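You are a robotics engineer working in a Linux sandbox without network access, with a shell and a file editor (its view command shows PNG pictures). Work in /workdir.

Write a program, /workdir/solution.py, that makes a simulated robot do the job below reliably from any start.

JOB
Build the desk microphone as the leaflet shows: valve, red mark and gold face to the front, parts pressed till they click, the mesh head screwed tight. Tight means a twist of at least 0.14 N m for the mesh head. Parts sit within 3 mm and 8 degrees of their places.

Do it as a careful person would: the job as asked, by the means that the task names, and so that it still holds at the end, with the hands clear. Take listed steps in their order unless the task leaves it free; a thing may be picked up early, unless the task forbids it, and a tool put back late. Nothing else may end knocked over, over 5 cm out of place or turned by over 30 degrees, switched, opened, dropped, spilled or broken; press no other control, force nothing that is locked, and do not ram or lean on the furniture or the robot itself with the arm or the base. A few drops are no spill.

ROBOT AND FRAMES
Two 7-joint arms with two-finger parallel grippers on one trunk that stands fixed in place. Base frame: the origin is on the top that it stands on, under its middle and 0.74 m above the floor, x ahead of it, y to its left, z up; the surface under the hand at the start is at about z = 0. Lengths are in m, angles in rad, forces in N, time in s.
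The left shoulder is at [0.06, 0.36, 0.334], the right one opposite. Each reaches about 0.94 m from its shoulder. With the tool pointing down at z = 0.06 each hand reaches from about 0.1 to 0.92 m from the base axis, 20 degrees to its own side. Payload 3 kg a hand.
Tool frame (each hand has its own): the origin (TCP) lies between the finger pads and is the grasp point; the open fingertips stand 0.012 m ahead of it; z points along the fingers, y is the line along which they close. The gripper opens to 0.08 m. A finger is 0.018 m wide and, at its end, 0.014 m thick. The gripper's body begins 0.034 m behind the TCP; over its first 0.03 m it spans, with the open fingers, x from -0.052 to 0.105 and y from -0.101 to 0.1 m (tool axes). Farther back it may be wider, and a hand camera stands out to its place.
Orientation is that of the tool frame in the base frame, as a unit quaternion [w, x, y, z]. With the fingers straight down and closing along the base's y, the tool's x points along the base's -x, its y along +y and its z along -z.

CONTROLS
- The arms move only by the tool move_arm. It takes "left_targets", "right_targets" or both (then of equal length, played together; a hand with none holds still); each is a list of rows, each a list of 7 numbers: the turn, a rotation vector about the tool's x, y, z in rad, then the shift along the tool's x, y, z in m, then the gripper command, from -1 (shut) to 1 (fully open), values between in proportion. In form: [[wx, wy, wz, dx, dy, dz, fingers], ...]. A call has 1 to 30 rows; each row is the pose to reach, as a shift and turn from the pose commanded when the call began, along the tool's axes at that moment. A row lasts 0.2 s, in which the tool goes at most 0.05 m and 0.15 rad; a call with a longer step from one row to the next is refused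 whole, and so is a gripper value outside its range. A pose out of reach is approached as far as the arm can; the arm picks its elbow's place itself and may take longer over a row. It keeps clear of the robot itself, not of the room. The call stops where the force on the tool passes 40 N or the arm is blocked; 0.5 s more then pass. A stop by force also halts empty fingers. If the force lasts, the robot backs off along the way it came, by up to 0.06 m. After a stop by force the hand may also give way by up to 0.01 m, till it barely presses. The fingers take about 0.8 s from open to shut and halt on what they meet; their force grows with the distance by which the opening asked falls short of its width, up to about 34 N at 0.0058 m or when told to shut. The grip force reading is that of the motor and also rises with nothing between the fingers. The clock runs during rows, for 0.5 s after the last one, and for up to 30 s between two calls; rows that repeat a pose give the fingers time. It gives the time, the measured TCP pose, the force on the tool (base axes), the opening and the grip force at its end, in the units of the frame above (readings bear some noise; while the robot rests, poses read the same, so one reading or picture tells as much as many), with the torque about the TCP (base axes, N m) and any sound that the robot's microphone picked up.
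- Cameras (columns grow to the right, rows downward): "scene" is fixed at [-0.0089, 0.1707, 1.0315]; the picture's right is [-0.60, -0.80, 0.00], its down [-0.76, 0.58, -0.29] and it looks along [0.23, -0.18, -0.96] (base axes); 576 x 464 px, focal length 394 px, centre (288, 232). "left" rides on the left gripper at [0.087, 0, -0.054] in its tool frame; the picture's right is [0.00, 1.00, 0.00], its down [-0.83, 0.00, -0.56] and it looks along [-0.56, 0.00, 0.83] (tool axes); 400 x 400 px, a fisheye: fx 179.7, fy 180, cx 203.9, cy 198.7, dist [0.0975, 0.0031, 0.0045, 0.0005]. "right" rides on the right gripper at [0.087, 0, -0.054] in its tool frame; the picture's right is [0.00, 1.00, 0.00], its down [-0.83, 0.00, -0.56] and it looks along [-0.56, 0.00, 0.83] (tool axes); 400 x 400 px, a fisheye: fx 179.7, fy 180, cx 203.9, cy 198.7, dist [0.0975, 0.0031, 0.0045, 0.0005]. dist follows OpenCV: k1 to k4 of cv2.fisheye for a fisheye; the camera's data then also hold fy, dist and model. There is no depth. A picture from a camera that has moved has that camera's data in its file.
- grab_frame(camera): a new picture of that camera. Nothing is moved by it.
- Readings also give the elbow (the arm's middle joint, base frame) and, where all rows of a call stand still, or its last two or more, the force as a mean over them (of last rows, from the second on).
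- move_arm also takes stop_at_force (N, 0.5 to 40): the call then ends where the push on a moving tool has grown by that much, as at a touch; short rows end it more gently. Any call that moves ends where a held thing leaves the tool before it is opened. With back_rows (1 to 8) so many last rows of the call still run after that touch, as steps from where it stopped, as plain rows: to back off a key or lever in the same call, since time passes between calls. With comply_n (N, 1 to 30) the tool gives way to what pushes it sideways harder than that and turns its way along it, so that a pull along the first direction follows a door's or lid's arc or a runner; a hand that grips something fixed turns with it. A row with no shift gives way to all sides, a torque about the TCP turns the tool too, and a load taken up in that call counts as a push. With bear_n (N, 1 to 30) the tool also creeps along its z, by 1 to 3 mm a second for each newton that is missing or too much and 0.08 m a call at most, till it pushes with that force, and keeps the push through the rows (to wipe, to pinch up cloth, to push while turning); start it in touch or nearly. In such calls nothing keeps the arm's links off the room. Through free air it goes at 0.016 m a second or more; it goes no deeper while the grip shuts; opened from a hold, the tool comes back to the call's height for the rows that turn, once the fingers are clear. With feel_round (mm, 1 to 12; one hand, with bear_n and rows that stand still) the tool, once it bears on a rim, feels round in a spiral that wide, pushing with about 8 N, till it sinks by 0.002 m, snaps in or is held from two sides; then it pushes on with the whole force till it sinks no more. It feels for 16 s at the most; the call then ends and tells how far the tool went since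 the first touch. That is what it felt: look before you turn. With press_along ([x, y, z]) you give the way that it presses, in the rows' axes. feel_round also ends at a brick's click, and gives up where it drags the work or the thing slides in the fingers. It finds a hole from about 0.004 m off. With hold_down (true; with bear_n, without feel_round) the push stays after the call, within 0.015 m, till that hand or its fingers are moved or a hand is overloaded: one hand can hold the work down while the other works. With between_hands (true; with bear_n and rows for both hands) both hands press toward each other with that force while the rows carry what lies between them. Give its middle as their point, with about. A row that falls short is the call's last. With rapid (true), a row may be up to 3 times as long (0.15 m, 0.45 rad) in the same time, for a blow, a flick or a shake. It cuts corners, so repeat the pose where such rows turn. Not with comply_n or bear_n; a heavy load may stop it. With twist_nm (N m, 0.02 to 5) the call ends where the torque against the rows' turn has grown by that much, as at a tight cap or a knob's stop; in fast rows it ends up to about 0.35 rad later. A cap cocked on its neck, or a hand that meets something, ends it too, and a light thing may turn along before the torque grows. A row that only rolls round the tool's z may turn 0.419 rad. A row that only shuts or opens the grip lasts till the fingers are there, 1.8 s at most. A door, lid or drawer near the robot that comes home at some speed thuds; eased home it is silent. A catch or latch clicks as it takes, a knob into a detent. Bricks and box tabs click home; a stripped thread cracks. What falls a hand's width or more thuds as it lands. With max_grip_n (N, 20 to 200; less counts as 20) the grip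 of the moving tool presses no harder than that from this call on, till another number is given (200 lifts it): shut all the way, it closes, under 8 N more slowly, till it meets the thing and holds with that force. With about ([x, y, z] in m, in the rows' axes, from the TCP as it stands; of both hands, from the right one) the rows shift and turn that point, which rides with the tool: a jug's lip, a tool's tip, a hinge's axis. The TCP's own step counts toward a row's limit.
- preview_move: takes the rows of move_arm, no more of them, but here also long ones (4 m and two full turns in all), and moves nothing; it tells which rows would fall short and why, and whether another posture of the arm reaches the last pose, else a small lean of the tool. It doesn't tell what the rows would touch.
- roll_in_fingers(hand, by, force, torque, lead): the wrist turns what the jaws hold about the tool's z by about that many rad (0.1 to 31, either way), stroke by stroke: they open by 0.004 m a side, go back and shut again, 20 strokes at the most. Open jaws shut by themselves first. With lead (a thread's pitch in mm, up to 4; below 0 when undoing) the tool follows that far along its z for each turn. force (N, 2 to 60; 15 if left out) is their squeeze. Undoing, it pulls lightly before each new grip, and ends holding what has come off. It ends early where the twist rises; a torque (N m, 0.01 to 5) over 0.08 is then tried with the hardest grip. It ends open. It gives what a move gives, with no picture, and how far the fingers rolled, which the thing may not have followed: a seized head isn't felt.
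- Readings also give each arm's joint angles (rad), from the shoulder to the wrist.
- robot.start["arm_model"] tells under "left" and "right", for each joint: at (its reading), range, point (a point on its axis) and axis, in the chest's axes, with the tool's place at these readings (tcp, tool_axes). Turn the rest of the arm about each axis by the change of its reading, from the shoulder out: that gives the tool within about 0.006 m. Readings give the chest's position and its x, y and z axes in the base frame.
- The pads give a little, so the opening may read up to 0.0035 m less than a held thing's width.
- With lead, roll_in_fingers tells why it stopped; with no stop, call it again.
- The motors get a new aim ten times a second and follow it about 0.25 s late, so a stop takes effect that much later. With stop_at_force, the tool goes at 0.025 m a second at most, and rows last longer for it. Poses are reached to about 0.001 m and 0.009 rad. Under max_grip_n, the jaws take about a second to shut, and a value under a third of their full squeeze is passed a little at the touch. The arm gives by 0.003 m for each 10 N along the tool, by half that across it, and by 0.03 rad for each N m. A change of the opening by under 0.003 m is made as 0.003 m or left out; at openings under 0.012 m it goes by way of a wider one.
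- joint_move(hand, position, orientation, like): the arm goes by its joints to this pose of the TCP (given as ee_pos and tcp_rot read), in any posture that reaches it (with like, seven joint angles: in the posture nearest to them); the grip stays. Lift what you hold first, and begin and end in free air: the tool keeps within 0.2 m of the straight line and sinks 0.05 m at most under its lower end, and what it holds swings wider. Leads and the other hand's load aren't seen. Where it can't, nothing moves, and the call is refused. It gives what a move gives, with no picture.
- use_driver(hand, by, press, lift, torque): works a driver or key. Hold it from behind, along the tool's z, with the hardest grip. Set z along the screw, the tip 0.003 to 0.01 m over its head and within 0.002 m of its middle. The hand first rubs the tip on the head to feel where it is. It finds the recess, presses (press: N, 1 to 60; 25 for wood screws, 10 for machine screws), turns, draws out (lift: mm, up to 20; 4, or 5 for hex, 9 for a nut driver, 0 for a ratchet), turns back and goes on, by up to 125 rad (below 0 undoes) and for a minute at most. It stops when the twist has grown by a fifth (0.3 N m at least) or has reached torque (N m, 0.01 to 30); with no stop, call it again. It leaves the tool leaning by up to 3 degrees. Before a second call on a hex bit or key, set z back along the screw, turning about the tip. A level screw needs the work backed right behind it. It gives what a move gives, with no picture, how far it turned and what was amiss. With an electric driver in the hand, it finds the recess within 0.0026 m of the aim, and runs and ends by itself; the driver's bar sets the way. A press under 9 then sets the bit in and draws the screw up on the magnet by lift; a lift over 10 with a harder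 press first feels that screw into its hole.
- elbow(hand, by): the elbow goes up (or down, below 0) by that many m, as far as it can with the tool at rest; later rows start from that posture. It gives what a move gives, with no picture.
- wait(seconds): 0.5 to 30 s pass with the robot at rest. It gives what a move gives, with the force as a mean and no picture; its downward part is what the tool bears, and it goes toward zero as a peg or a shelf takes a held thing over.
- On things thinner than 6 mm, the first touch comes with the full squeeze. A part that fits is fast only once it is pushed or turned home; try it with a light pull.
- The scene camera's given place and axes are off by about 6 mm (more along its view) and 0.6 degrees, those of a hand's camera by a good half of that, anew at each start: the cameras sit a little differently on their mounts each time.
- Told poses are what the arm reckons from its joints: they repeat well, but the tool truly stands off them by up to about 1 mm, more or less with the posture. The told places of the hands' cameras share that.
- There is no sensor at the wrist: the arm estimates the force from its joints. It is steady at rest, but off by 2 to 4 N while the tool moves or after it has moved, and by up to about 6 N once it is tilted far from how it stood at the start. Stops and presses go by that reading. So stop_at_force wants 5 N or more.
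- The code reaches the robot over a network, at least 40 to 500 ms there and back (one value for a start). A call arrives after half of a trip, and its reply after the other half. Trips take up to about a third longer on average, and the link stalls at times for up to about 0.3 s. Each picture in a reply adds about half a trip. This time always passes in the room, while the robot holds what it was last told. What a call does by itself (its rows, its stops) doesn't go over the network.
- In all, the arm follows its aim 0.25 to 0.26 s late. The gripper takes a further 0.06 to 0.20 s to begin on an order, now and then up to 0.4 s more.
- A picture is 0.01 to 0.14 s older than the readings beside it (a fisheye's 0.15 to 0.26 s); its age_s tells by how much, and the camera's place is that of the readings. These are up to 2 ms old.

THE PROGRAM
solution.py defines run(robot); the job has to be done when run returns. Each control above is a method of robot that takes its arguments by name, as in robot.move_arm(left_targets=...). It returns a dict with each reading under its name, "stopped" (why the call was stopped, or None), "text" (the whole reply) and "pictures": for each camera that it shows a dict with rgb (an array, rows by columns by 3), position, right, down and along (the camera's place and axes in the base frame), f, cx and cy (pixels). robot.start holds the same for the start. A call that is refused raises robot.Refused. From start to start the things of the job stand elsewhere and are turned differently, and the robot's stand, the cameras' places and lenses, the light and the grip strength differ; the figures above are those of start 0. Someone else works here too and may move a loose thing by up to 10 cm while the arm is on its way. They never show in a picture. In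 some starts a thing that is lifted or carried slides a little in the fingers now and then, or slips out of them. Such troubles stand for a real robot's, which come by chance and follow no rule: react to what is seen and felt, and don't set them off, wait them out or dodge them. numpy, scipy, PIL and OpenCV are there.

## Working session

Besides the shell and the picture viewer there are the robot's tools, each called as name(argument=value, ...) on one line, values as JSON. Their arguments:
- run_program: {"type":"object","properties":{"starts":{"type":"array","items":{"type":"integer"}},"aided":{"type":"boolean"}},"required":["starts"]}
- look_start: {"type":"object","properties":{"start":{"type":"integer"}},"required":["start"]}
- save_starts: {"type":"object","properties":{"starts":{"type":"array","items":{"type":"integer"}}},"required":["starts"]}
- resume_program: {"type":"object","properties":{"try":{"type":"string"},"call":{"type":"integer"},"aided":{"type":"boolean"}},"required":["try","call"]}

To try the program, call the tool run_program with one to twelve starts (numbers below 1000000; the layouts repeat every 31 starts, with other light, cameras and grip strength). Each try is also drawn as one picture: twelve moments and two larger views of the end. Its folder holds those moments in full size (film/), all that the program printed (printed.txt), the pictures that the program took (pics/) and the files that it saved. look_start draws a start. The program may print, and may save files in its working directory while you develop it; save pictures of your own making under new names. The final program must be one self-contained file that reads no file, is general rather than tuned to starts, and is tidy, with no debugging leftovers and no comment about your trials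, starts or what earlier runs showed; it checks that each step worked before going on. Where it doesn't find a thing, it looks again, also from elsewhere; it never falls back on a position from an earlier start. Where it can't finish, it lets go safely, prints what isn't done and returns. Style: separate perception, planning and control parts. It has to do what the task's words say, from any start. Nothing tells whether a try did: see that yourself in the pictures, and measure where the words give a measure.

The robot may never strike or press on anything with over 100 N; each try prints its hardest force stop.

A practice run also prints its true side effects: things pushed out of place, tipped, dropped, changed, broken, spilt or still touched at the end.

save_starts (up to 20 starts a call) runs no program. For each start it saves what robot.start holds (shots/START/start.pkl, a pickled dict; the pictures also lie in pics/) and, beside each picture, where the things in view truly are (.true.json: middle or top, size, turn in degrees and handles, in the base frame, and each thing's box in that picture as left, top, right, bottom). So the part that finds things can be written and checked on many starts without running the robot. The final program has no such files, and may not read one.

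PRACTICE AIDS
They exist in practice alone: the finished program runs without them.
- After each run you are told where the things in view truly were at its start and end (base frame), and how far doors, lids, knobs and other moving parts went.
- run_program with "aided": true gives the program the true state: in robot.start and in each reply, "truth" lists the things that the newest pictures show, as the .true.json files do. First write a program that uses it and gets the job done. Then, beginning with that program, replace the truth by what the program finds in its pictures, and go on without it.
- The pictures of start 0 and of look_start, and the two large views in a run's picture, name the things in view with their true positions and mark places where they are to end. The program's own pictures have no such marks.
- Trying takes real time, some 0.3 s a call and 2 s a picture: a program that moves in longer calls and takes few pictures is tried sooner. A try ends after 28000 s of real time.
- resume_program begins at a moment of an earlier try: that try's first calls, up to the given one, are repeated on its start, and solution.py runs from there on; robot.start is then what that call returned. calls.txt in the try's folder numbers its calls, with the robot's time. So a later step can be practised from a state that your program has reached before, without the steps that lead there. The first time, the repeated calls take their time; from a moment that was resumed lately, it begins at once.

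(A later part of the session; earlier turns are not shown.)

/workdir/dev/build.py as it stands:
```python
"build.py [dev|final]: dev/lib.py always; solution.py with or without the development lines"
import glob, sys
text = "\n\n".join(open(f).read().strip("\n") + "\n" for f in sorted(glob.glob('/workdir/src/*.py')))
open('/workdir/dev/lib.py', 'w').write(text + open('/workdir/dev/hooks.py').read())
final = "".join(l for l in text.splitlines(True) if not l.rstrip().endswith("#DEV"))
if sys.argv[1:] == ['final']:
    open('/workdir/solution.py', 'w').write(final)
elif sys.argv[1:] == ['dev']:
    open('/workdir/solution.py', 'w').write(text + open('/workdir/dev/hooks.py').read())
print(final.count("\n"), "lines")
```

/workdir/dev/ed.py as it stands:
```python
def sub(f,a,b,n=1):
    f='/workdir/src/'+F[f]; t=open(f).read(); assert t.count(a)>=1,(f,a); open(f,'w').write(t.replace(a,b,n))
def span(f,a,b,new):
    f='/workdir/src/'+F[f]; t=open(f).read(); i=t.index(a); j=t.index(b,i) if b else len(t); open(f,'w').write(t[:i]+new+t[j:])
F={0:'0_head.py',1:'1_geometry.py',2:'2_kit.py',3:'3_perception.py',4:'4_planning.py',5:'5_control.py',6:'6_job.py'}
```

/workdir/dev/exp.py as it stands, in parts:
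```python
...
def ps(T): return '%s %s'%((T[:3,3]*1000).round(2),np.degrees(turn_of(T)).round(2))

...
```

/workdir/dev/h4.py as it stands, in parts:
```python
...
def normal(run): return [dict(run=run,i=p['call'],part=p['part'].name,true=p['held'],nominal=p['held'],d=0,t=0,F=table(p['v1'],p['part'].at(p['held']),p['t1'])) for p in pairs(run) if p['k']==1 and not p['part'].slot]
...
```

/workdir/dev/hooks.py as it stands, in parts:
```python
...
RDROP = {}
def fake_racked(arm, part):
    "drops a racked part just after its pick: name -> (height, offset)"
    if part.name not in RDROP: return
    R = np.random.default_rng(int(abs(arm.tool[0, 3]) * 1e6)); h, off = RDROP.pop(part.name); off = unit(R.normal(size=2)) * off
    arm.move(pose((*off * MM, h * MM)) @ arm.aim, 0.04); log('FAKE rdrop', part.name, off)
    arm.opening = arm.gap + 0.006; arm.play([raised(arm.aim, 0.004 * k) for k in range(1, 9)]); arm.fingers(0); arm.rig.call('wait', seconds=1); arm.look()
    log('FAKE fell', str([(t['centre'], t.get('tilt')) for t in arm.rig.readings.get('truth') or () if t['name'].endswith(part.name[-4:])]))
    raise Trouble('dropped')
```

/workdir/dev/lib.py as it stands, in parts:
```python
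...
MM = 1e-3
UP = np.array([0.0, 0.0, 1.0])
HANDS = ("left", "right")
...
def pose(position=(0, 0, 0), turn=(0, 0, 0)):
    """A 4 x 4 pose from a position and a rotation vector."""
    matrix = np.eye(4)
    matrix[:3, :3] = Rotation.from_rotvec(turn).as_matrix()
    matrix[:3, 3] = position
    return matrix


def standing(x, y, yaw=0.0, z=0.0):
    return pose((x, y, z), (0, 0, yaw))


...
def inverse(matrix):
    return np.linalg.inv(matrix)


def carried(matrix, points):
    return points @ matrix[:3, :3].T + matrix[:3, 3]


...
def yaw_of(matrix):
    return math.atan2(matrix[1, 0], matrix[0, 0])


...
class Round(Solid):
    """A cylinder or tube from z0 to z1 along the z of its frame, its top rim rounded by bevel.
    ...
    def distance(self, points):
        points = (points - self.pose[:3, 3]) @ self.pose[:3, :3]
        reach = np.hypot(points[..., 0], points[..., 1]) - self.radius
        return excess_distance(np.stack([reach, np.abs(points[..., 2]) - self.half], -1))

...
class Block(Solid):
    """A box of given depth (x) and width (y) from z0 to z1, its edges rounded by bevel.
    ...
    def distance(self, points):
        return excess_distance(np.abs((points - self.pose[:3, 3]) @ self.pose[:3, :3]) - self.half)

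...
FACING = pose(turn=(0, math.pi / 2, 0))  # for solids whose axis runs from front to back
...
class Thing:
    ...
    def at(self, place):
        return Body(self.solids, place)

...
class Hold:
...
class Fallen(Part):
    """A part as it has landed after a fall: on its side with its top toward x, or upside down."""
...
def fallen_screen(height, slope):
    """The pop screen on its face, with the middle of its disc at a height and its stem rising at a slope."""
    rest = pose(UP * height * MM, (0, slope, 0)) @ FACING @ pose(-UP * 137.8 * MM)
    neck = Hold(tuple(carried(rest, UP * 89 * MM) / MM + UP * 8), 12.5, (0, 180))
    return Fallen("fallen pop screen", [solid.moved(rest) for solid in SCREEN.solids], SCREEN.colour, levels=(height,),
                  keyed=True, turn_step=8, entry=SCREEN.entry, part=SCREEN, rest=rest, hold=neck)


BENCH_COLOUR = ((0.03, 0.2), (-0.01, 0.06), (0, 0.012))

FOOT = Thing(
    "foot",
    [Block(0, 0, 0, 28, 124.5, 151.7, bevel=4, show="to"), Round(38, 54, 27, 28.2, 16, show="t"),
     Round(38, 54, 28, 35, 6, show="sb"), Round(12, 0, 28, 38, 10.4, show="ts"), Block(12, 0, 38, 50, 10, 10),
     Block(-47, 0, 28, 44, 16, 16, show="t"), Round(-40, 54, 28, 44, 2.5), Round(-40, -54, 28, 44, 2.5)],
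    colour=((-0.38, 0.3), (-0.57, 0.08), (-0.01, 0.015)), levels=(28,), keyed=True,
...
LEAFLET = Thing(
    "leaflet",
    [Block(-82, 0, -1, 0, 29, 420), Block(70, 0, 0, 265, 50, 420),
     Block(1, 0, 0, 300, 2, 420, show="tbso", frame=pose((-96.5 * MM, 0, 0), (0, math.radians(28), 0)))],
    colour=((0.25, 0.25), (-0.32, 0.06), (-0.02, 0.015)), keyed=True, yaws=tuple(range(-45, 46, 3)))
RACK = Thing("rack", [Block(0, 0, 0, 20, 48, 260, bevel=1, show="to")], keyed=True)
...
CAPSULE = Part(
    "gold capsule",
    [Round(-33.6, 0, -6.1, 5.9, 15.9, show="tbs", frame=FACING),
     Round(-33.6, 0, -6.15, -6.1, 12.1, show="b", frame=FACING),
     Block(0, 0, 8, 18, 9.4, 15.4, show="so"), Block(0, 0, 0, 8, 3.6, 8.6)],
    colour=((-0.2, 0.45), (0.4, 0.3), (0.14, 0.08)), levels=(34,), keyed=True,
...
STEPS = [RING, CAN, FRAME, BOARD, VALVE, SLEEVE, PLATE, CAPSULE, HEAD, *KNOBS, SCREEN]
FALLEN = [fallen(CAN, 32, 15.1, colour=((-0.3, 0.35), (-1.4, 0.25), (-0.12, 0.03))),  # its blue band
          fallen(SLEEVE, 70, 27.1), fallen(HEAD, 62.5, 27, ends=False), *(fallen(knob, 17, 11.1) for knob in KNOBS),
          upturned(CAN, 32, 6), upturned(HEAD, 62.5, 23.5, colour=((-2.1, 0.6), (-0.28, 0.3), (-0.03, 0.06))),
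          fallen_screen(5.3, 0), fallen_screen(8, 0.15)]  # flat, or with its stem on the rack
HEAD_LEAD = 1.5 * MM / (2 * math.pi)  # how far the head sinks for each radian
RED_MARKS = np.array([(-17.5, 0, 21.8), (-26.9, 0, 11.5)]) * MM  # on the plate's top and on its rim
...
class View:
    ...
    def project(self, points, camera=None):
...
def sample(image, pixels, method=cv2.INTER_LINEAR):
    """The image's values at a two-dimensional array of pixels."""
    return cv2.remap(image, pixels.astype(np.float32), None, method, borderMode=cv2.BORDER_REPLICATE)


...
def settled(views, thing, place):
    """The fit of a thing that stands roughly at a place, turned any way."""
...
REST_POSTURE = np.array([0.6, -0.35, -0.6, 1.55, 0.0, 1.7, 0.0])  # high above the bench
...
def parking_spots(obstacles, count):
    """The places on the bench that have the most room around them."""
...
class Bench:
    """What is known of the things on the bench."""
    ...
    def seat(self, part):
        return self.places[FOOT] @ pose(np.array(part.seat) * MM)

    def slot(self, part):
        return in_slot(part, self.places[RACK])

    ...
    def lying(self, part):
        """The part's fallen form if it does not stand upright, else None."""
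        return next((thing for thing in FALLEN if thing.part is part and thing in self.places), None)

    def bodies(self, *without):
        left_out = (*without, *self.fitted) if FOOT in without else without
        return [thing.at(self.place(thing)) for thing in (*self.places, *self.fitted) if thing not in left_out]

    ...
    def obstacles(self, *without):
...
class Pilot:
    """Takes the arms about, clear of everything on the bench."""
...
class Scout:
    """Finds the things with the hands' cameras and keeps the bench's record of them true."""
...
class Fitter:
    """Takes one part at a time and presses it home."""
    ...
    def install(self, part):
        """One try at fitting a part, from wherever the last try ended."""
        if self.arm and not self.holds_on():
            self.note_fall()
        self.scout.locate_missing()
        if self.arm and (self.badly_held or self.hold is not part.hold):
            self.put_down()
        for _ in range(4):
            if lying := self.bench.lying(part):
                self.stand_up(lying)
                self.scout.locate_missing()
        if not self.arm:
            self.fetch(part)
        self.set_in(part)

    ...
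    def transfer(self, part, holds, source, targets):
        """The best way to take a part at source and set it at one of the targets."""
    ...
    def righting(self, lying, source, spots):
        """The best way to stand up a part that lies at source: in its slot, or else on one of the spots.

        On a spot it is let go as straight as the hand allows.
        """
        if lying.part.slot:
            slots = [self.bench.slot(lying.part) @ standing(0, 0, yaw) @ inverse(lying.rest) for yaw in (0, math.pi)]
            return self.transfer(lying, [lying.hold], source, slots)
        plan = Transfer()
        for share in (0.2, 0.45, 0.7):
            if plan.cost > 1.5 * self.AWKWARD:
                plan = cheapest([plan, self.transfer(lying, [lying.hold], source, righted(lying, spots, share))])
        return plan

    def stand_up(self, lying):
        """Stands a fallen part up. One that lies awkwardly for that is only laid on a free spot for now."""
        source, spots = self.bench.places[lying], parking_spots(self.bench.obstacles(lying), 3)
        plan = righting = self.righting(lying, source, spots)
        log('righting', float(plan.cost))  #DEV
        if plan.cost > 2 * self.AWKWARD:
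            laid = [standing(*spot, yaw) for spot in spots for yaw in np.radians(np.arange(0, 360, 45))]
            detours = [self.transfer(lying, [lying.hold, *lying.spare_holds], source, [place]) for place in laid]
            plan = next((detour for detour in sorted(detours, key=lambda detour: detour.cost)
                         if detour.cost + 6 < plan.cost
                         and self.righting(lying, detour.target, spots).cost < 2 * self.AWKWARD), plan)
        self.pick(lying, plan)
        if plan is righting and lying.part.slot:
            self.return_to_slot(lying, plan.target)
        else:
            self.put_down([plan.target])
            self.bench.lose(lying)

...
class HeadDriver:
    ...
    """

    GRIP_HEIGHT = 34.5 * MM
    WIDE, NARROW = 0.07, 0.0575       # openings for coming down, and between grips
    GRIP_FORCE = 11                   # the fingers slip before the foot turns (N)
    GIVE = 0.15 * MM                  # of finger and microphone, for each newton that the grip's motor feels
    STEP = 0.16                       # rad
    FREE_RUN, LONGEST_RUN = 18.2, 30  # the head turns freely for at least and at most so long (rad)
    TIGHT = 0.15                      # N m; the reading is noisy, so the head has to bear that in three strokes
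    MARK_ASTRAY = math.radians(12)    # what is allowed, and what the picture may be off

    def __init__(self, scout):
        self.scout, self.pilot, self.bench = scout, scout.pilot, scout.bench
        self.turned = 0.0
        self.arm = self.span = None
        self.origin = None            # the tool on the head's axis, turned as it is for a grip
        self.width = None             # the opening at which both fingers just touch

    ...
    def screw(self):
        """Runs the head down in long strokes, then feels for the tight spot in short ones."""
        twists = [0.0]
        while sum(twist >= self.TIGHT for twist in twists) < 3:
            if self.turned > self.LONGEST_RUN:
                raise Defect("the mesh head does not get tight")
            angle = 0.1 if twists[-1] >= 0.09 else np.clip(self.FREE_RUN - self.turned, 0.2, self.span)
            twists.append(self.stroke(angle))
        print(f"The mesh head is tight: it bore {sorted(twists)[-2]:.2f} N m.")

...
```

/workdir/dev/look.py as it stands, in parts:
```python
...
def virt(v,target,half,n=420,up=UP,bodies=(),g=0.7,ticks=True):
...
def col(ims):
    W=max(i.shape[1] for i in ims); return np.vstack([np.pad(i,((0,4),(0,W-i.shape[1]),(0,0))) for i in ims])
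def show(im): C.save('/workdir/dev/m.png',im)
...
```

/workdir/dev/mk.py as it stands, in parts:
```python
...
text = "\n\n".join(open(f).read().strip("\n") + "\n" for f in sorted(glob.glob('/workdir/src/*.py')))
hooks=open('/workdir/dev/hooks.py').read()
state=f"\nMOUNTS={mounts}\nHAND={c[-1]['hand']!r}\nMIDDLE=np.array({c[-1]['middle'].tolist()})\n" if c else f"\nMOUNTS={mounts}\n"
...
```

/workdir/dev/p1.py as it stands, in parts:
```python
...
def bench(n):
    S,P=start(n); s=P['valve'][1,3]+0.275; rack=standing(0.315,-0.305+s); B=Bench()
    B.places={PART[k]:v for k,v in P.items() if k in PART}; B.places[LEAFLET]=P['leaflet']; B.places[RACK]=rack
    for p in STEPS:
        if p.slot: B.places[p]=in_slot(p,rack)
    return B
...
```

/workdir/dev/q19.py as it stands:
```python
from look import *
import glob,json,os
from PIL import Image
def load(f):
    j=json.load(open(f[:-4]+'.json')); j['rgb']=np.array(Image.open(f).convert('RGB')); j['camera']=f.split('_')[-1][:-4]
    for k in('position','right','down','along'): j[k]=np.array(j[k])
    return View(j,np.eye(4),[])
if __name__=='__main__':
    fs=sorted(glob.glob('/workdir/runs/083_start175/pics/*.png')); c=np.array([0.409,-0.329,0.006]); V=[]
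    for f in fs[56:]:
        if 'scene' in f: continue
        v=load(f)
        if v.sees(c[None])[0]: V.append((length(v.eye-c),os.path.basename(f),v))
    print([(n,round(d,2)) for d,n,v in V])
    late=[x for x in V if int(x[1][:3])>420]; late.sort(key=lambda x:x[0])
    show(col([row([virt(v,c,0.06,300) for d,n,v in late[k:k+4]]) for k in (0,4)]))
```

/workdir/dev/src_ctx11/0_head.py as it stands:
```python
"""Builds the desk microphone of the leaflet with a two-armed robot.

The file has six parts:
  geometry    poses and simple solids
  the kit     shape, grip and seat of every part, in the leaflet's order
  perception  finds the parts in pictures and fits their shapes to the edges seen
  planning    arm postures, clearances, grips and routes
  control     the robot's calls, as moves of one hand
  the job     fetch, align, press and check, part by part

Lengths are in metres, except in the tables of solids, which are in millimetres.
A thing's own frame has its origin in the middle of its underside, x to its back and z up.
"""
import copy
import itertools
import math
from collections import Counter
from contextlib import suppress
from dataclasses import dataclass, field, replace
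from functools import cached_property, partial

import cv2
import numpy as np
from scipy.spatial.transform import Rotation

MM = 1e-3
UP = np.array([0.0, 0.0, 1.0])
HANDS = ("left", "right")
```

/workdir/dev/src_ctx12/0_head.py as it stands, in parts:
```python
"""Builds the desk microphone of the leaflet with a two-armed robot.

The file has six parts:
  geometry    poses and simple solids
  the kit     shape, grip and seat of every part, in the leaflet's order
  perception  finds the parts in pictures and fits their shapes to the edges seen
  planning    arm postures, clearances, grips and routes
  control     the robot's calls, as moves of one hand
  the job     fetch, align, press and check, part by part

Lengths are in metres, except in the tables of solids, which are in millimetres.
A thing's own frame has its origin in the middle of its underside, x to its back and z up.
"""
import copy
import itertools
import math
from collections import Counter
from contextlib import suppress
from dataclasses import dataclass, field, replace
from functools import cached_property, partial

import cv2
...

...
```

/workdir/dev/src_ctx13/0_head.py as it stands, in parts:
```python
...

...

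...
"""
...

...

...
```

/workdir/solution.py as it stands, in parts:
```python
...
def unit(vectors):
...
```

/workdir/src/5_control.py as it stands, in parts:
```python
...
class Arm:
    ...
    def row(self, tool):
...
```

View /workdir/dev/m.png

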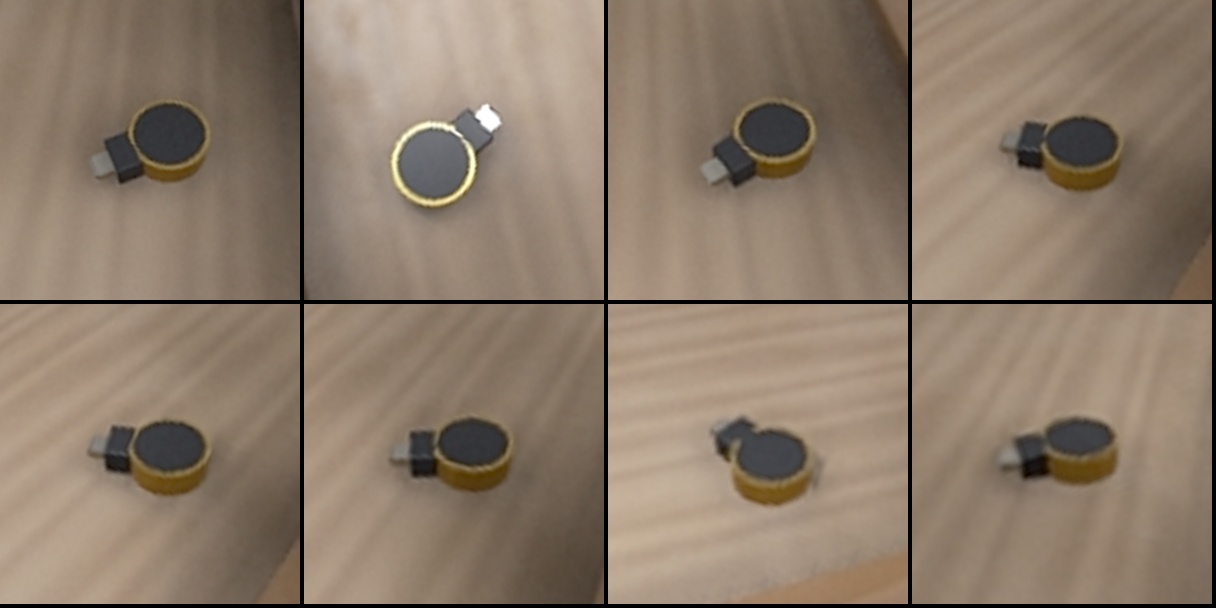

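```bash
cd /workdir && cp -r src dev/src_ctx14 && cd dev && cat > e.py <<'EOF'
from ed import *
sub(6,'''    TIGHT = 0.15                      # N m; the reading is noisy, so the head has to bear that in three strokes
''','''    TIGHT = 0.15                      # N m; the reading is noisy, so the head has to bear that in five strokes
''')
sub(6,"for twist in twists) < 3:","for twist in twists) < 5:")
sub(6,"sorted(twists)[-2]:.2f","sorted(twists)[-3]:.2f")
sub(2,'''BENCH_COLOUR = (''','''def fallen_capsule(roll, colour):
    """The capsule as it lies flat: gold face up, or rolled over by half a turn. It is held by its rim."""
    rest = pose(UP * 6 * MM) @ FACING @ standing(0, 0, roll) @ pose(-UP * 33.6 * MM)
    neck = [Block(-20.6, 0, 1.3, 10.7, 10, 15.4, show="tbso"), Block(-29.6, 0, 4.2, 7.8, 8, 8.6, show="tbso")]
    return Fallen("fallen gold capsule", [Round(0, 0, 0, 12, 15.9, show="tbs"), *neck], colour, levels=(12,),
                  keyed=True, turn_step=10, entry=CAPSULE.entry, part=CAPSULE, rest=rest,
                  hold=Hold((0, 0, 13), 32, (0, 15, -15, 180, 165, -165)))


BENCH_COLOUR = (''')
sub(2,'''          fallen_screen(5.3, 0), fallen_screen(8, 0.15)]  # flat, or with its stem on the rack
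''','''          fallen_capsule(0, CAPSULE.colour), fallen_capsule(math.pi, ((-0.9, 0.35), (-0.35, 0.15), (-0.03, 0.03))),
          fallen_screen(5.3, 0), fallen_screen(8, 0.15)]  # flat, or with its stem on the rack
''')
EOF
python e.py && python build.py && cat exp.py | head -30 && cat > q20.py <<'EOF'
from q19 import *
fs=[glob.glob(f'/workdir/runs/083_start175/pics/{n}_left.png')[0] for n in (422,426,454,473,480,513,520,569)]
V=[load(f) for f in fs]
G,D=[t for t in FALLEN if t.part is CAPSULE]
ims=[]
for v in V:
    f=settled([v],D,standing(0.412,-0.329))
    P=carried(f.pose,np.array([[r*math.cos(a),r*math.sin(a),12] for r in (0,4,8,11) for a in np.arange(0,6.28,0.5)])*MM)
    c=sample(v.colours,v.project(P)[None])[0]
    print(ps(f.pose),'%.2f'%f.support,f.count,c.mean(0).round(2),c.std(0).round(2))
    ims.append(virt(v,f.pose[:3,3],0.04,300,bodies=[D.at(f.pose)]))
show(col([row(ims[:4]),row(ims[4:])]))
EOF
python q20.py
```

```text
2465 lines
"helpers for experiments"
import sys, pickle, time, os
sys.path.insert(0,'/workdir/dev')
from lib import *
np.set_printoptions(precision=4,suppress=True,linewidth=170)
SHORT={'microphone foot':'foot','damper ring':'ring','green amplifier board':'board','body sleeve':'sleeve','transformer can':'can','microphone frame':'frame','glass valve':'valve','head plate':'plate','gold capsule':'capsule','mesh head':'head','cream knob':'knob','pop screen':'screen','microphone leaflet':'leaflet'}
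def truths(lst):
    out={}
    for t in lst:
        n=SHORT.get(t['name'])
        if not n: continue
        if n=='knob': n='knob2' if 'knob1' in out else 'knob1'
        out[n]=standing(t['centre'][0],t['centre'][1],math.radians(t['yaw']+90),t['foot_top_z'][0])
    if 'board' in out and abs(out['board'][0,3]-0.32)<0.004: out['board'][0,3]-=0.004
    return out
HULL=dict(foot=[Block(0,0,0,28,125,152),Round(12,0,28,50,10),Block(-47,0,28,44,16,16),Round(-40,54,28,44,6),Round(-40,-54,28,44,6),Round(38,54,28,37,6)],
 ring=[Round(0,0,0,10,25)],can=[Round(0,0,0,32,15)],frame=[Round(0,0,0,22,27),Block(8,0,22,82,8,46)],board=[Block(0,0,0,56,8,40)],valve=[Round(0,0,0,46,9.5)],
 sleeve=[Round(0,0,0,70,27)],plate=[Round(0,0,0,21,27)],capsule=[Block(0,0,0,49,12,32)],head=[Round(0,0,0,63,27)],knob1=[Round(0,0,0,17,11)],knob2=[Round(0,0,0,17,11)],
 screen=[Block(0,0,0,102,10,10),Block(0,0,102,172,10,70)],
 leaflet=[Block(0,0,0,300,6,420,frame=pose((-0.0965,0,0),(0,math.radians(28),0))),Block(70,0,0,265,50,420)])
PART=dict(foot=FOOT,ring=RING,can=CAN,frame=FRAME,board=BOARD,valve=VALVE,sleeve=SLEEVE,plate=PLATE,capsule=CAPSULE,head=HEAD,knob1=KNOBS[0],knob2=KNOBS[1],screen=SCREEN)
HULL['leaflet']=LEAFLET.solids
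HULL.update({k:v.solids for k,v in PART.items()})
def room(P):
    s=P['valve'][1,3]+0.275 if 'valve' in P else 0
    return [Body([b],standing(0,s)) for b in[Block(315,-305,0,20,48,260),Block(400,-760,0,1500,1500,200),Block(830,0,0,1500,200,2000),Round(255,443,0,70,68),Block(300,650,0,200,400,200),Block(600,620,0,270,300,300)]]
CAM=pose((0.087,0,-0.054)); CAM[:3,:3]=np.array([[0,1,0],[-0.829,0,-0.559],[-0.559,0,0.829]]).T
def look_pose(target,dist,heading,tilt,ahead=math.radians(15)):
    "camera looks along heading, tilt from straight down; target 'ahead' off the tool z"
    d=np.array([math.cos(heading)*math.sin(tilt),math.sin(heading)*math.sin(tilt),-math.cos(tilt)])
[ 401.24 -332.26    0.  ] [  -0.     -0.   -156.09] 0.85 50 [-0.85 -0.45 -0.04] [0.02 0.09 0.02]
[ 400.38 -333.23    0.  ] [  -0.     -0.   -158.18] 0.75 54 [-1.02 -0.41 -0.02] [0.02 0.08 0.02]
[ 401.31 -332.27    0.  ] [  -0.     -0.   -155.51] 0.82 50 [-0.86 -0.45 -0.04] [0.03 0.08 0.02]
[ 400.57 -330.3     0.  ] [  -0.     -0.   -161.34] 0.66 38 [-0.75 -0.42 -0.03] [0.04 0.14 0.03]
[ 402.63 -332.9     0.  ] [  -0.     -0.   -152.86] 0.73 35 [-0.75 -0.4  -0.03] [0.03 0.13 0.02]
[ 399.5  -332.87    0.  ] [  -0.     -0.   -154.18] 0.86 53 [-0.64 -0.42 -0.03] [0.06 0.02 0.  ]
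[ 401.15 -333.28    0.  ] [  -0.     -0.   -145.67] 0.56 57 [-0.97 -0.46 -0.04] [0.02 0.02 0.01]
[ 401.79 -332.08    0.  ] [  -0.     -0.   -154.95] 0.75 44 [-0.92 -0.42 -0.03] [0.02 0.11 0.02]
```

View /workdir/dev/m.png

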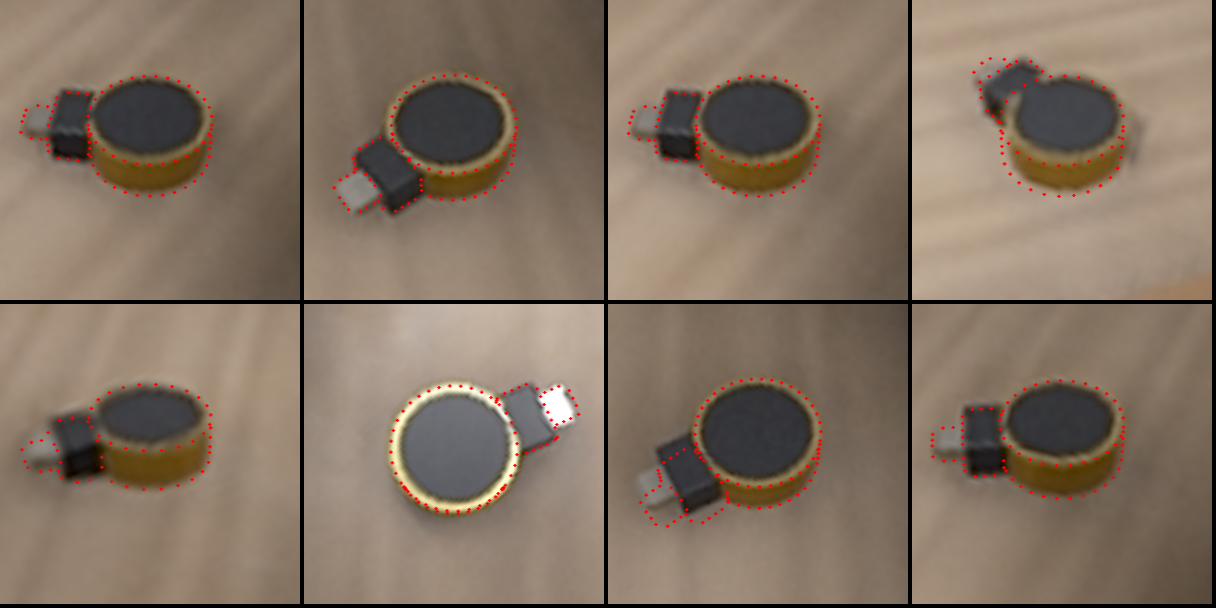

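```bash
cd /workdir/dev && cat > q21.py <<'EOF'
from q19 import *
fs=[glob.glob(f'/workdir/runs/083_start175/pics/{n}_left.png')[0] for n in (422,426,454,473,480,513,520,569)]
V=[load(f) for f in fs]
G,D=[t for t in FALLEN if t.part is CAPSULE]
for r in (12.8,13.1,13.4,13.7,14):
  for R in (15.6,15.9):
    E=replace(D,solids=[Round(0,0,0,12,R,show='tbs'),*D.solids[1:],Round(0,0,12,12.1,r,show='t')])
    F=[settled([v],E,standing(0.405,-0.329)) for v in V]
    print(r,R,np.array([f.support for f in F]).round(2),np.degrees([yaw_of(f.pose) for f in F]).round(0))
fs=sorted(glob.glob('/workdir/runs/083_start175/pics/*left.png'))
W=[load(f) for f in fs if os.path.basename(f)[:3] in ('407','411','415')]
ims=[virt(v,(0.318,-0.33,0.045),0.05,400) for v in W]
show(row(ims))
EOF
python q21.py; tail -5 ../runs/083_start175/calls.txt; ls ../runs/083_start175
```

```text
12.8 15.6 [0.76 0.78 0.76 0.73 0.77 0.7  0.66 0.75] [-157. -157. -156. -156. -155. -152. -158. -155.]
12.8 15.9 [0.77 0.74 0.75 0.8  0.79 0.68 0.63 0.76] [-156. -157. -156. -155. -155. -154. -157. -154.]
13.1 15.6 [0.83 0.8  0.83 0.78 0.78 0.71 0.7  0.79] [-156. -157. -157. -156. -152. -153. -156. -154.]
13.1 15.9 [0.84 0.72 0.82 0.76 0.78 0.77 0.63 0.77] [-156. -156. -155. -156. -155. -154. -157. -155.]
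13.4 15.6 [0.87 0.76 0.83 0.76 0.76 0.75 0.72 0.8 ] [-156. -157. -156. -156. -150. -153. -157. -154.]
13.4 15.9 [0.89 0.75 0.85 0.74 0.78 0.88 0.66 0.78] [-155. -156. -155. -155. -155. -154. -156. -154.]
13.7 15.6 [0.85 0.76 0.85 0.75 0.76 0.82 0.69 0.78] [-155. -157. -155. -155. -152. -153. -157. -154.]
13.7 15.9 [0.83 0.78 0.83 0.72 0.73 0.88 0.69 0.76] [-155. -156. -155. -154. -152. -154. -156. -154.]
14 15.6 [0.85 0.7  0.85 0.74 0.76 0.83 0.67 0.78] [-155. -156. -155. -155. -152. -154. -157. -154.]
14 15.9 [0.81 0.78 0.82 0.74 0.73 0.88 0.67 0.78] [-155. -156. -155. -155. -152. -154. -156. -154.]
509 1207.8 s joint_move
510 1209.3 s wait
511 1209.8 s grab_frame
512 1227.5 s joint_move
513 1229.6 s joint_move
calls.txt
film
film.png
pics
printed.txt
solution.py
```

View /workdir/dev/m.png

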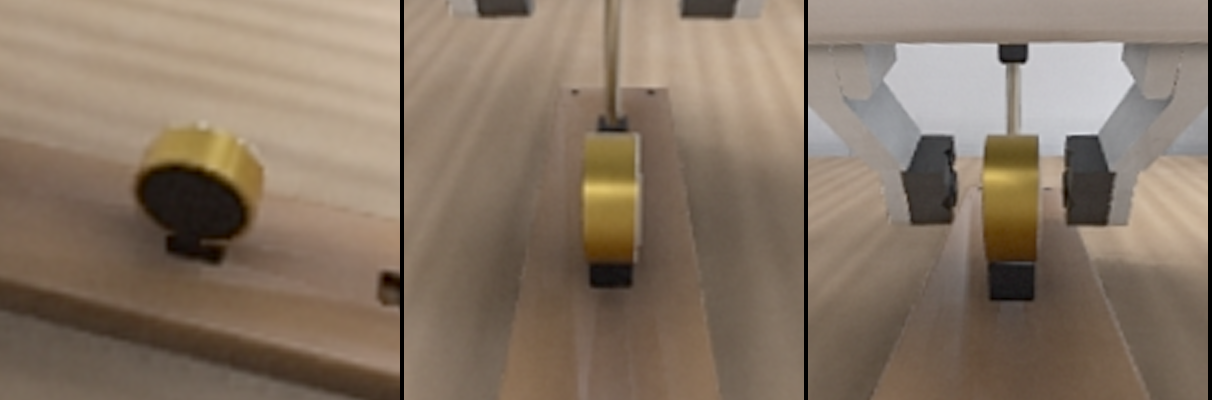

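```bash
cd /workdir/dev && cat > e.py <<'EOF'
from ed import *
span(2,'def fallen_capsule','BENCH_COLOUR = (','''def fallen_capsule(roll, inlay, colour):
    """The capsule as it lies flat: gold face up, or rolled over by half a turn. It is held by its rim."""
    rest = pose(UP * 6 * MM) @ FACING @ standing(0, 0, roll) @ pose(-UP * 33.6 * MM)
    solids = [Round(0, 0, 0, 12, 15.9, show="tbs"), Round(0, 0, 12, 12.1, inlay, show="t"),
              Block(-20.6, 0, 1.3, 10.7, 10, 15.4, show="tbso"), Block(-29.6, 0, 4.2, 7.8, 8, 8.6, show="tbso")]
    return Fallen("fallen gold capsule", solids, colour, levels=(12,), keyed=True, turn_step=10, entry=CAPSULE.entry,
                  part=CAPSULE, rest=rest, hold=Hold((0, 0, 13), 32, (0, 15, -15, 180, 165, -165)))


''')
sub(2,'''          fallen_capsule(0, CAPSULE.colour), fallen_capsule(math.pi, ((-0.9, 0.35), (-0.35, 0.15), (-0.03, 0.03))),
''','''          fallen_capsule(0, 12.1, CAPSULE.colour),
          fallen_capsule(math.pi, 13.4, ((-0.9, 0.35), (-0.42, 0.12), (-0.03, 0.025))),
''')
sub(6,'''        if self.arm and (self.badly_held or self.hold is not part.hold):
''','''        if self.arm and (self.badly_held or self.bench.held is not part or self.hold in part.spare_holds):
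''')
sub(6,'''        On a spot it is let go as straight as the hand allows.
        """
''','''        On a spot it is let go as straight as the hand allows. The capsule goes onto the microphone at once, since
        the pop screen leaves a leaning hand no room at its slot.
        """
        if lying.part is CAPSULE:
            return self.transfer(lying, [lying.hold], source, [self.bench.seat(CAPSULE) @ inverse(lying.rest)])
''')
sub(6,'''        if plan is righting and lying.part.slot:
''','''        if plan is righting and lying.part is CAPSULE:
            self.arm.load = self.arm.gripped = CAPSULE.at(self.arm.load.pose @ lying.rest)
            self.bench.held = CAPSULE
        elif plan is righting and lying.part.slot:
''')
EOF
python e.py && python build.py && cat t_up.py | head -50
```

```text
2472 lines

def _run(robot):
    rig = Rig(robot); pilot = Pilot(rig, Bench()); scout = Scout(pilot); fitter = Fitter(scout); bench = pilot.bench
    persist(scout.survey); note_state(rig, bench, 'upturning')
    def tilt(part): return str([(t['centre'], t.get('tilt')) for t in rig.readings.get('truth') or () if t['name'].endswith(part.name[-8:])])
    for part in (CAN, HEAD):
        up = [t for t in FALLEN if t.name == 'upturned ' + part.name][0]
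        try:
            log('----- upturn', part.name)
            bench.fell.add(part); bench.places[up] = bench.places.pop(part)
            keep = scout.see_standing, scout.see_load
            scout.see_standing = lambda arm, p: bench.places[p]; scout.see_load = lambda *a, **k: True
            fitter.stand_up(up); scout.see_standing, scout.see_load = keep
            persist(scout.locate_missing); lying = bench.lying(part); log('FAKE lying', lying and lying.name, tilt(part))
            bench.places[lying] = bench.places[lying] @ standing(0, 0, math.pi)
            scout.see_standing = lambda arm, p: bench.places[p]; scout.see_load = lambda *a, **k: True
            for _ in range(1): fitter.stand_up(lying)
            scout.see_standing, scout.see_load = keep
            log('----- recover', part.name)
            def recover():
                if fitter.arm and not fitter.holds_on(): fitter.note_fall()
                scout.locate_missing()
                if fitter.arm: fitter.put_down()
                for _ in range(4):
                    log('FAKE is', [t.name for t in bench.places if t.itself is part], tilt(part))
                    if not (lying := bench.lying(part)): break
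                    fitter.stand_up(lying); scout.locate_missing()
            persist(recover, tries=4)
        except (Trouble, Defect, KeyError) as t:
            scout.see_standing, scout.see_load = keep
            log('GAVE UP', repr(t)); fitter.give_up(); bench.fitted[part] = pose((0, 0, -1))
            for t in list(bench.places):
                if t.itself is part: del bench.places[t]
```

```bash
cd /workdir/dev && nproc && ls ../runs/*/rec.pkl | tail -30 | tr '\n' ' ' && cat > q22.py <<'EOF'
from exp import *
from types import SimpleNamespace as NS
import multiprocessing as mp
def bench_at(run,step):
    R=pickle.load(open(f'/workdir/runs/{run}/rec.pkl','rb'))
    S=[n for n in R['notes'] if n['kind']=='state' and n['step'].startswith(step)][0]
    T={t.name:t for t in [FOOT,RACK,LEAFLET,*STEPS]}; b=Bench()
    b.places.update({T[n]:np.array(p) for n,p in S['places'].items()}); b.fitted.update({T[n]:np.array(p) for n,p in S['fitted'].items()})
    return b
def fitter_for(b):
    rig=NS(arms={h:NS(hand=h,barred=[],joints=REST_POSTURE,load=None,opening=0.05) for h in HANDS}); return Fitter(Scout(Pilot(rig,b)))
def one(a):
    run,k=a; R=np.random.default_rng(k); b=bench_at(run,'fit the gold capsule'); del b.places[CAPSULE]
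    lying=[t for t in FALLEN if t.part is CAPSULE][k%2]
    while True:
        src=standing(R.uniform(0.2,0.45),R.uniform(-0.38,0.1),R.uniform(-3.14,3.14))
        if min(o.distance(src[:3,3]+UP*0.006) for o in b.bodies())>0.035: break
    b.places[lying]=src; f=fitter_for(b); t=time.time(); p=f.righting(lying,src,[])
    s='%s %d src %s cost %.1f'%(run,k%2,ps(src),p.cost)
    if p.hand: s+=' %s pitch %.0f'%(p.hand,-math.degrees(math.asin(p.take.low[2,0])))+' setlean %.0f'%math.degrees(math.acos(-(p.target@inverse(src)@p.take.low)[2,2]))
    if p.cost>12:
        spots=parking_spots(b.obstacles(lying),3); c=[f.righting(lying,standing(*spots[0],y),[]).cost for y in np.radians(np.arange(0,360,45))]; s+=' parked %s'%np.round(c,0)
    return s+' %.0fs'%(time.time()-t)
if __name__=='__main__':
    runs=['076_start%d'%n for n in (147,149,151,152,155,157)]
    with mp.Pool(4) as P:
        for s in P.map(one,[(r,4*i+k) for i,r in enumerate(runs) for k in range(4)]): print(s)
EOF
OMP_NUM_THREADS=1 python q22.py
```

```text
2
../runs/074_start140/rec.pkl ../runs/074_start141/rec.pkl ../runs/074_start142/rec.pkl ../runs/074_start143/rec.pkl ../runs/074_start144/rec.pkl ../runs/074_start145/rec.pkl ../runs/074_start146/rec.pkl ../runs/075_start138/rec.pkl ../runs/075_start143/rec.pkl ../runs/075_start144/rec.pkl ../runs/075_start145/rec.pkl ../runs/075_start146/rec.pkl ../runs/076_start147/rec.pkl ../runs/076_start148/rec.pkl ../runs/076_start149/rec.pkl ../runs/076_start150/rec.pkl ../runs/076_start151/rec.pkl ../runs/076_start152/rec.pkl ../runs/076_start153/rec.pkl ../runs/076_start154/rec.pkl ../runs/076_start155/rec.pkl ../runs/076_start156/rec.pkl ../runs/076_start157/rec.pkl ../runs/076_start158/rec.pkl ../runs/077_start152/rec.pkl ../runs/078_start152/rec.pkl ../runs/079_start158/rec.pkl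 ../runs/081_start147/rec.pkl ../runs/081_start151/rec.pkl ../runs/082_start152/rec.pkl 076_start147 0 src [351.66 -29.84   0.  ] [ 0.   0.  15.7] cost inf parked [ 4.  5.  5.  6. inf inf  5.  4.] 10s
076_start147 1 src [327.96  76.22   0.  ] [  -0.     -0.   -128.04] cost 12.1 left pitch -30 setlean 61 parked [ 4. 11.  9.  6. inf inf inf  4.] 13s
076_start147 0 src [ 246.98 -353.53    0.  ] [  0.     0.   -80.97] cost inf parked [ 4.  5.  5.  6. inf inf  5.  4.] 10s
076_start147 1 src [ 221.41 -266.33    0.  ] [  0.    0.  108.4] cost 8.6 left pitch -40 setlean 52 1s
076_start149 0 src [ 435.76 -134.56    0.  ] [  0.     0.   171.36] cost 3.3 right pitch -10 setlean 100 2s
076_start149 1 src [401.25   7.81   0.  ] [0.   0.   5.51] cost 2.5 right pitch -20 setlean 70 3s
076_start149 0 src [ 230.74 -355.17    0.  ] [  0.   0. 126.] cost inf parked [2. 3. 3. 2. 2. 2. 2. 2.] 17s
076_start149 1 src [356.27  50.66   0.  ] [ 0.   0.  99.2] cost 2.6 right pitch -20 setlean 70 3s
076_start151 0 src [281.74  93.89   0.  ] [  0.     0.   -65.23] cost 3.5 left pitch -20 setlean 70 2s
076_start151 1 src [ 417.56 -242.33    0.  ] [ 0.    0.   37.11] cost 2.6 right pitch -20 setlean 70 2s
076_start151 0 src [ 439.   -280.31    0.  ] [  0.     0.   118.18] cost 3.8 left pitch -20 setlean 70 3s
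076_start151 1 src [ 207.17 -309.      0.  ] [  0.     0.   154.08] cost inf parked [2. 2. 2. 3. 2. 2. 2. 2.] 14s
076_start152 0 src [262.71  74.44   0.  ] [  -0.     -0.   -111.79] cost 4.7 right pitch 0 setlean 90 2s
076_start152 1 src [ 220.6  -169.63    0.  ] [  0.     0.   114.32] cost inf parked [ 4.  2.  3. inf inf  4.  4. inf] 11s
076_start152 0 src [ 407.75 -206.75    0.  ] [ 0.    0.   72.95] cost inf parked [ 4.  4.  5.  6.  5. 10.  5.  5.] 11s
076_start152 1 src [373.19  11.59   0.  ] [  0.     0.   -55.99] cost 4.6 left pitch -20 setlean 71 2s
076_start155 0 src [ 400.61 -291.3     0.  ] [ 0.    0.   70.39] cost 4.6 right pitch -20 setlean 70 2s
076_start155 1 src [ 411.27 -302.73    0.  ] [ 0.    0.   20.78] cost inf parked [4. 3. 3. 3. 4. 4. 4. 3.] 26s
076_start155 0 src [ 230.6  -229.47    0.  ] [ 0.    0.   84.99] cost 4.0 left pitch 10 setlean 80 2s
076_start155 1 src [305.09  64.42   0.  ] [  0.     0.   -81.37] cost inf parked [5. 3. 3. 3. 5. 4. 5. 3.] 26s
076_start157 0 src [224.74  93.42   0.  ] [ 0.    0.   69.83] cost 4.3 right pitch -40 setlean 50 2s
076_start157 1 src [ 448.19 -279.45    0.  ] [  0.     0.   127.32] cost inf parked [3. 3. 3. 3. 3. 3. 4. 3.] 23s
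076_start157 0 src [338.84 -88.42   0.  ] [  -0.     -0.   -161.87] cost inf parked [3. 3. 4. 4. 4. 4. 3. 3.] 19s
076_start157 1 src [ 250.44 -275.35    0.  ] [ 0.    0.   77.93] cost 12.0 left pitch -30 setlean 61 1s
```

```bash
cd /workdir/dev && cat > e.py <<'EOF'
from ed import *
sub(2,'''                  part=CAPSULE, rest=rest, hold=Hold((0, 0, 13), 32, (0, 15, -15, 180, 165, -165)))
''','''                  part=CAPSULE, rest=rest, hold=Hold((0, 0, 13), 32, (0, 15, -15, 180, 165, -165)),
                  spare_holds=(Hold((0, 0, 13), 32, (45, -45, 135, -135)),))
''')
EOF
python e.py && python - <<'EOF'
t=open('/workdir/dev/hooks.py').read()
t=t.replace("h, off = RDROP.pop(part.name); off = unit(R.normal(size=2)) * off","h, off = RDROP.pop(part.name); off = unit(R.normal(size=2)) * off if np.isscalar(off) else np.array(off, float)")
open('/workdir/dev/hooks.py','w').write(t)
EOF
cd /workdir && python dev/resume.py 'fit the gold capsule' 1 076_start152 076_start147 && echo "RDROP={'gold capsule': (45, (70, 20))}" >> solution.py; cat dev/L dev/S
```

```text
076_start152 call 334 time 421.3 ['334 421.3 s wait']
076_start147 call 369 time 449.4 ['369 449.4 s wait']
#!/bin/bash
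cut -c1-${2:-175} /workdir/runs/$1/log.txt | sed 's/  */ /g; s/stop: stopped in row/STOP/; s/the force on the tool changed.*//; s/\[ /[/g; s/ \]/]/g'
#!/bin/bash
# short summary of runs matching a prefix
for d in /workdir/runs/$1*; do echo "== $(basename $d) $(tail -1 $d/log.txt | tr -s ' ')"; grep -E "FAKE|early|TROUBLE|GAVE|Traceback|Error|strokes| mark |heard: (pop|thud|crack)|REFUSED" $d/log.txt | sed 's/  */ /g; s/\[ /[/g; s/ \]/]/g' | cut -c1-${2:-170}
python - $d <<'PY'
import sys,re,numpy as np
part=''; out=[]
for l in open(sys.argv[1]+'/log.txt'):
    if '-----' in l: part=l.split('-----')[1].strip().split()[-1]
    m=re.search(r'TRUE SLIDE \[(.*)\] tilt (\S+)',l)
    if m:
        p=np.array(m[1].split(),float)
        if np.abs(p).max()>1.6 or float(m[2])>2: out.append(f'{l.split()[0]} {part} {p} t{m[2]}')
if out: print('SLIDES',*out,sep='; ')
PY
done
```

resume_program(try="076_start152", call=334, aided=true)

```text
start 152: the program ran to its end; ended at 629 s after 111 calls; force stops 0; side effects: none; picture: runs/084_start152/film.png
truly, at the start (base frame, m): microphone foot middle [0.24, -0.055, 0.025], turned -85.0 degrees; damper ring middle [0.115, 0.057, 0.005], turned -121.0 degrees; green amplifier board middle [0.32, -0.21, 0.036], turned -90.0 degrees; body sleeve middle [0.098, 0.149, 0.035], turned -73.0 degrees; transformer can middle [0.377, 0.035, 0.016], turned -111.0 degrees; microphone frame middle [0.242, -0.192, 0.041], turned -104.0 degrees; glass valve middle [0.315, -0.275, 0.038], turned -90.0 degrees; head plate middle [0.193, -0.316, 0.011], turned -121.0 degrees; gold capsule middle [0.315, -0.33, 0.037], turned -90.0 degrees; mesh head middle [0.237, 0.164, 0.032], turned -93.0 degrees; cream knob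 middle [0.336, 0.134, 0.009], turned -80.0 degrees; cream knob middle [0.307, 0.203, 0.009], turned -71.0 degrees; pop screen middle [0.315, -0.405, 0.091], turned -90.0 degrees; microphone leaflet middle [0.545, -0.019, 0.133], turned -84.0 degrees
truly, at the end (base frame, m): microphone foot middle [0.24, -0.055, 0.025], turned -85.0 degrees; damper ring middle [0.253, -0.053, 0.033], turned -55.0 degrees; body sleeve middle [0.253, -0.054, 0.091], turned -128.0 degrees; transformer can middle [0.273, 0.003, 0.045], turned -135.0 degrees; microphone frame middle [0.252, -0.053, 0.079], turned -85.0 degrees; head plate middle [0.252, -0.053, 0.131], turned -85.0 degrees; gold capsule middle [0.252, -0.053, 0.158], turned -85.0 degrees; mesh head middle [0.237, 0.164, 0.032], turned -93.0 degrees; cream knob middle [0.336, 0.134, 0.009], turned -80.0 degrees; cream knob middle [0.307, 0.203, 0.009], turned -71.0 degrees; pop screen middle [0.315, -0.405, 0.091], turned -90.0 degrees
Trying again: dropped.
Trying again: no longer in its place: gold capsule.
The microphone is built.
```

```bash
cd /workdir && dev/L 084_start152 200
```

```text
 0 0 ----- fit the gold capsule
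 0 0 plan gold capsule left cost 2.92 pitch 20 [1. 0.8 0.2 1.7 -0. 0.4 -0.4] slack 2
 4 0 face [315.7 -328.5 12.] [0. 0. -0.3] 0.54 41 [438.191 -295.612 198.001]
 8 0 racked [315.1 -328.5 12.] [-0. -0. -0.3] 0.65 51
 12 0 racked [314.4 -328.6 12.] [-0. -0.1 -0.3] 0.68 60
 12 0 at grip [0.2 1.3 -0.4] [-0. -0.2 0.1]
 14 439 gripped gap 11.5 25.90 [1.6, 1.2, 1.9]
 17 443 FAKE rdrop gold capsule [70. 20.]
 22 0 FAKE fell [([0.41, -0.316, 0.006], 90)]
 22 0 TROUBLE dropped
 26 0 search fallen gold capsule [417.4 -315.9 0.] [0. 0. -0.5] 0.79 0.23 1
 29 0 search fallen gold capsule [417.2 -315.4 0.] [0. 0. 0.] 0.79 0.24 2
 29 0 righting 4.23
 29 0 plan fallen gold capsule right cost 4.23 pitch -20 [0.2 0.1 -0. 2.6 0.1 0.8 0.1] slack 5
 35 0 check fallen gold capsule [418.1 -315.6 0.] [0. 0. -0.5] 0.80 75
 39 0 check fallen gold capsule [417.5 -314.7 0.] [0. 0. -0.5] 0.07 135
 39 0 search fallen gold capsule [439.8 -379.2 0.] [-0. -0. -130.] 0.42 0.27 1
 41 513 TROUBLE no longer in its place: gold capsule
 46 0 search fallen gold capsule [457.6 -389.9 0.] [0. 0. -5.9] 0.80 0.23 1
 49 0 search fallen gold capsule [457.4 -389.2 0.] [0. 0. -3.5] 0.87 0.24 2
 49 0 righting 4.30
 49 0 plan fallen gold capsule right cost 4.30 pitch -20 [0.2 0.2 -0.3 2.5 0.1 0.8 -0.1] slack 5
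 55 0 check fallen gold capsule [458.5 -389.1 0.] [0. 0. -3.4] 0.88 75
 59 0 check fallen gold capsule [458.9 -388.5 0.] [0. 0. -3.6] 0.59 136
 59 0 at grip [0.2 -0.5 0.3] [0. 0.1 0.1]
 60 576 gripped gap 30.9 25.50 [1.4, 1.7, 1.0]
 66 0 TRUE SLIDE None
 66 0 held [0.9 0.2 -0.3] [-0. -0.2 0.] 0.77 slid [0.3 0. -0.2] [-0. -1.3 0.] 0.78
 69 0 REFUSED joint_move it found no way there; nothing moved
 76 0 TRUE SLIDE [4.5 0.3 -3.5] tilt 0
 76 0 held [0.5 0. -0.] [0. -0.2 -0.] 0.91 slid [0. 0. 0.] [0. -0. -0.] 0.91
 76 0 check foot [239.5 -53.6 0.] [0. 0. 5.2] 0.69 11
 76 0 base head plate [0. -0.5 0.] [0. 0. 0.] 0.33 124
 79 0 TRUE SLIDE [4.5 1. -3.3] tilt 0
 79 0 held [0.4 0. -0.1] [-0. -0.2 -0.] 0.90 slid [-0. 0. -0.] [-0. 0. 0.] 0.90
 79 0 check foot [239.6 -53.6 0.] [0. 0. 5.3] 0.70 22
 79 0 base head plate [0.7 -0.6 0.] [0. 0. 0.] 0.26 71
 80 598 before [0. 0.2 -0.1] [-0. -0.2 0.2]
 82 600 ~ move_arm STOP 4 (right hand): 
 82 600 touch 5.9 [-3.2, 2.8, -4.9] [0.123 -0.347]
 84 602 borne 4.2 [-3.5, 0.4, -2.6] [0.123 -0.547]
102 616 ~ move_arm heard: snap
102 616 press 3.2:-4,3,-6 2.3:-3,1,-5 2.3:-3,1,-5 2.1:-2,2,-4 0.9:-3,1,-3 0.9:-3,1,-3 0.5:-4,1,-0 0.5:-4,1,-0 0.4:-2,2,1 0.4:-2,2,1 0.4:-2,2,5 0.2:-2,-1,8 0.2:-2,-1,8 0.2:-2,-1,8 -0.1:-2,2,11 -0.1:-3
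107 0 after [-0.8 -0.6 -0.8] [0. 0. 0.1] 0.94 92
111 629 real 204 s, cpu 83 s
```

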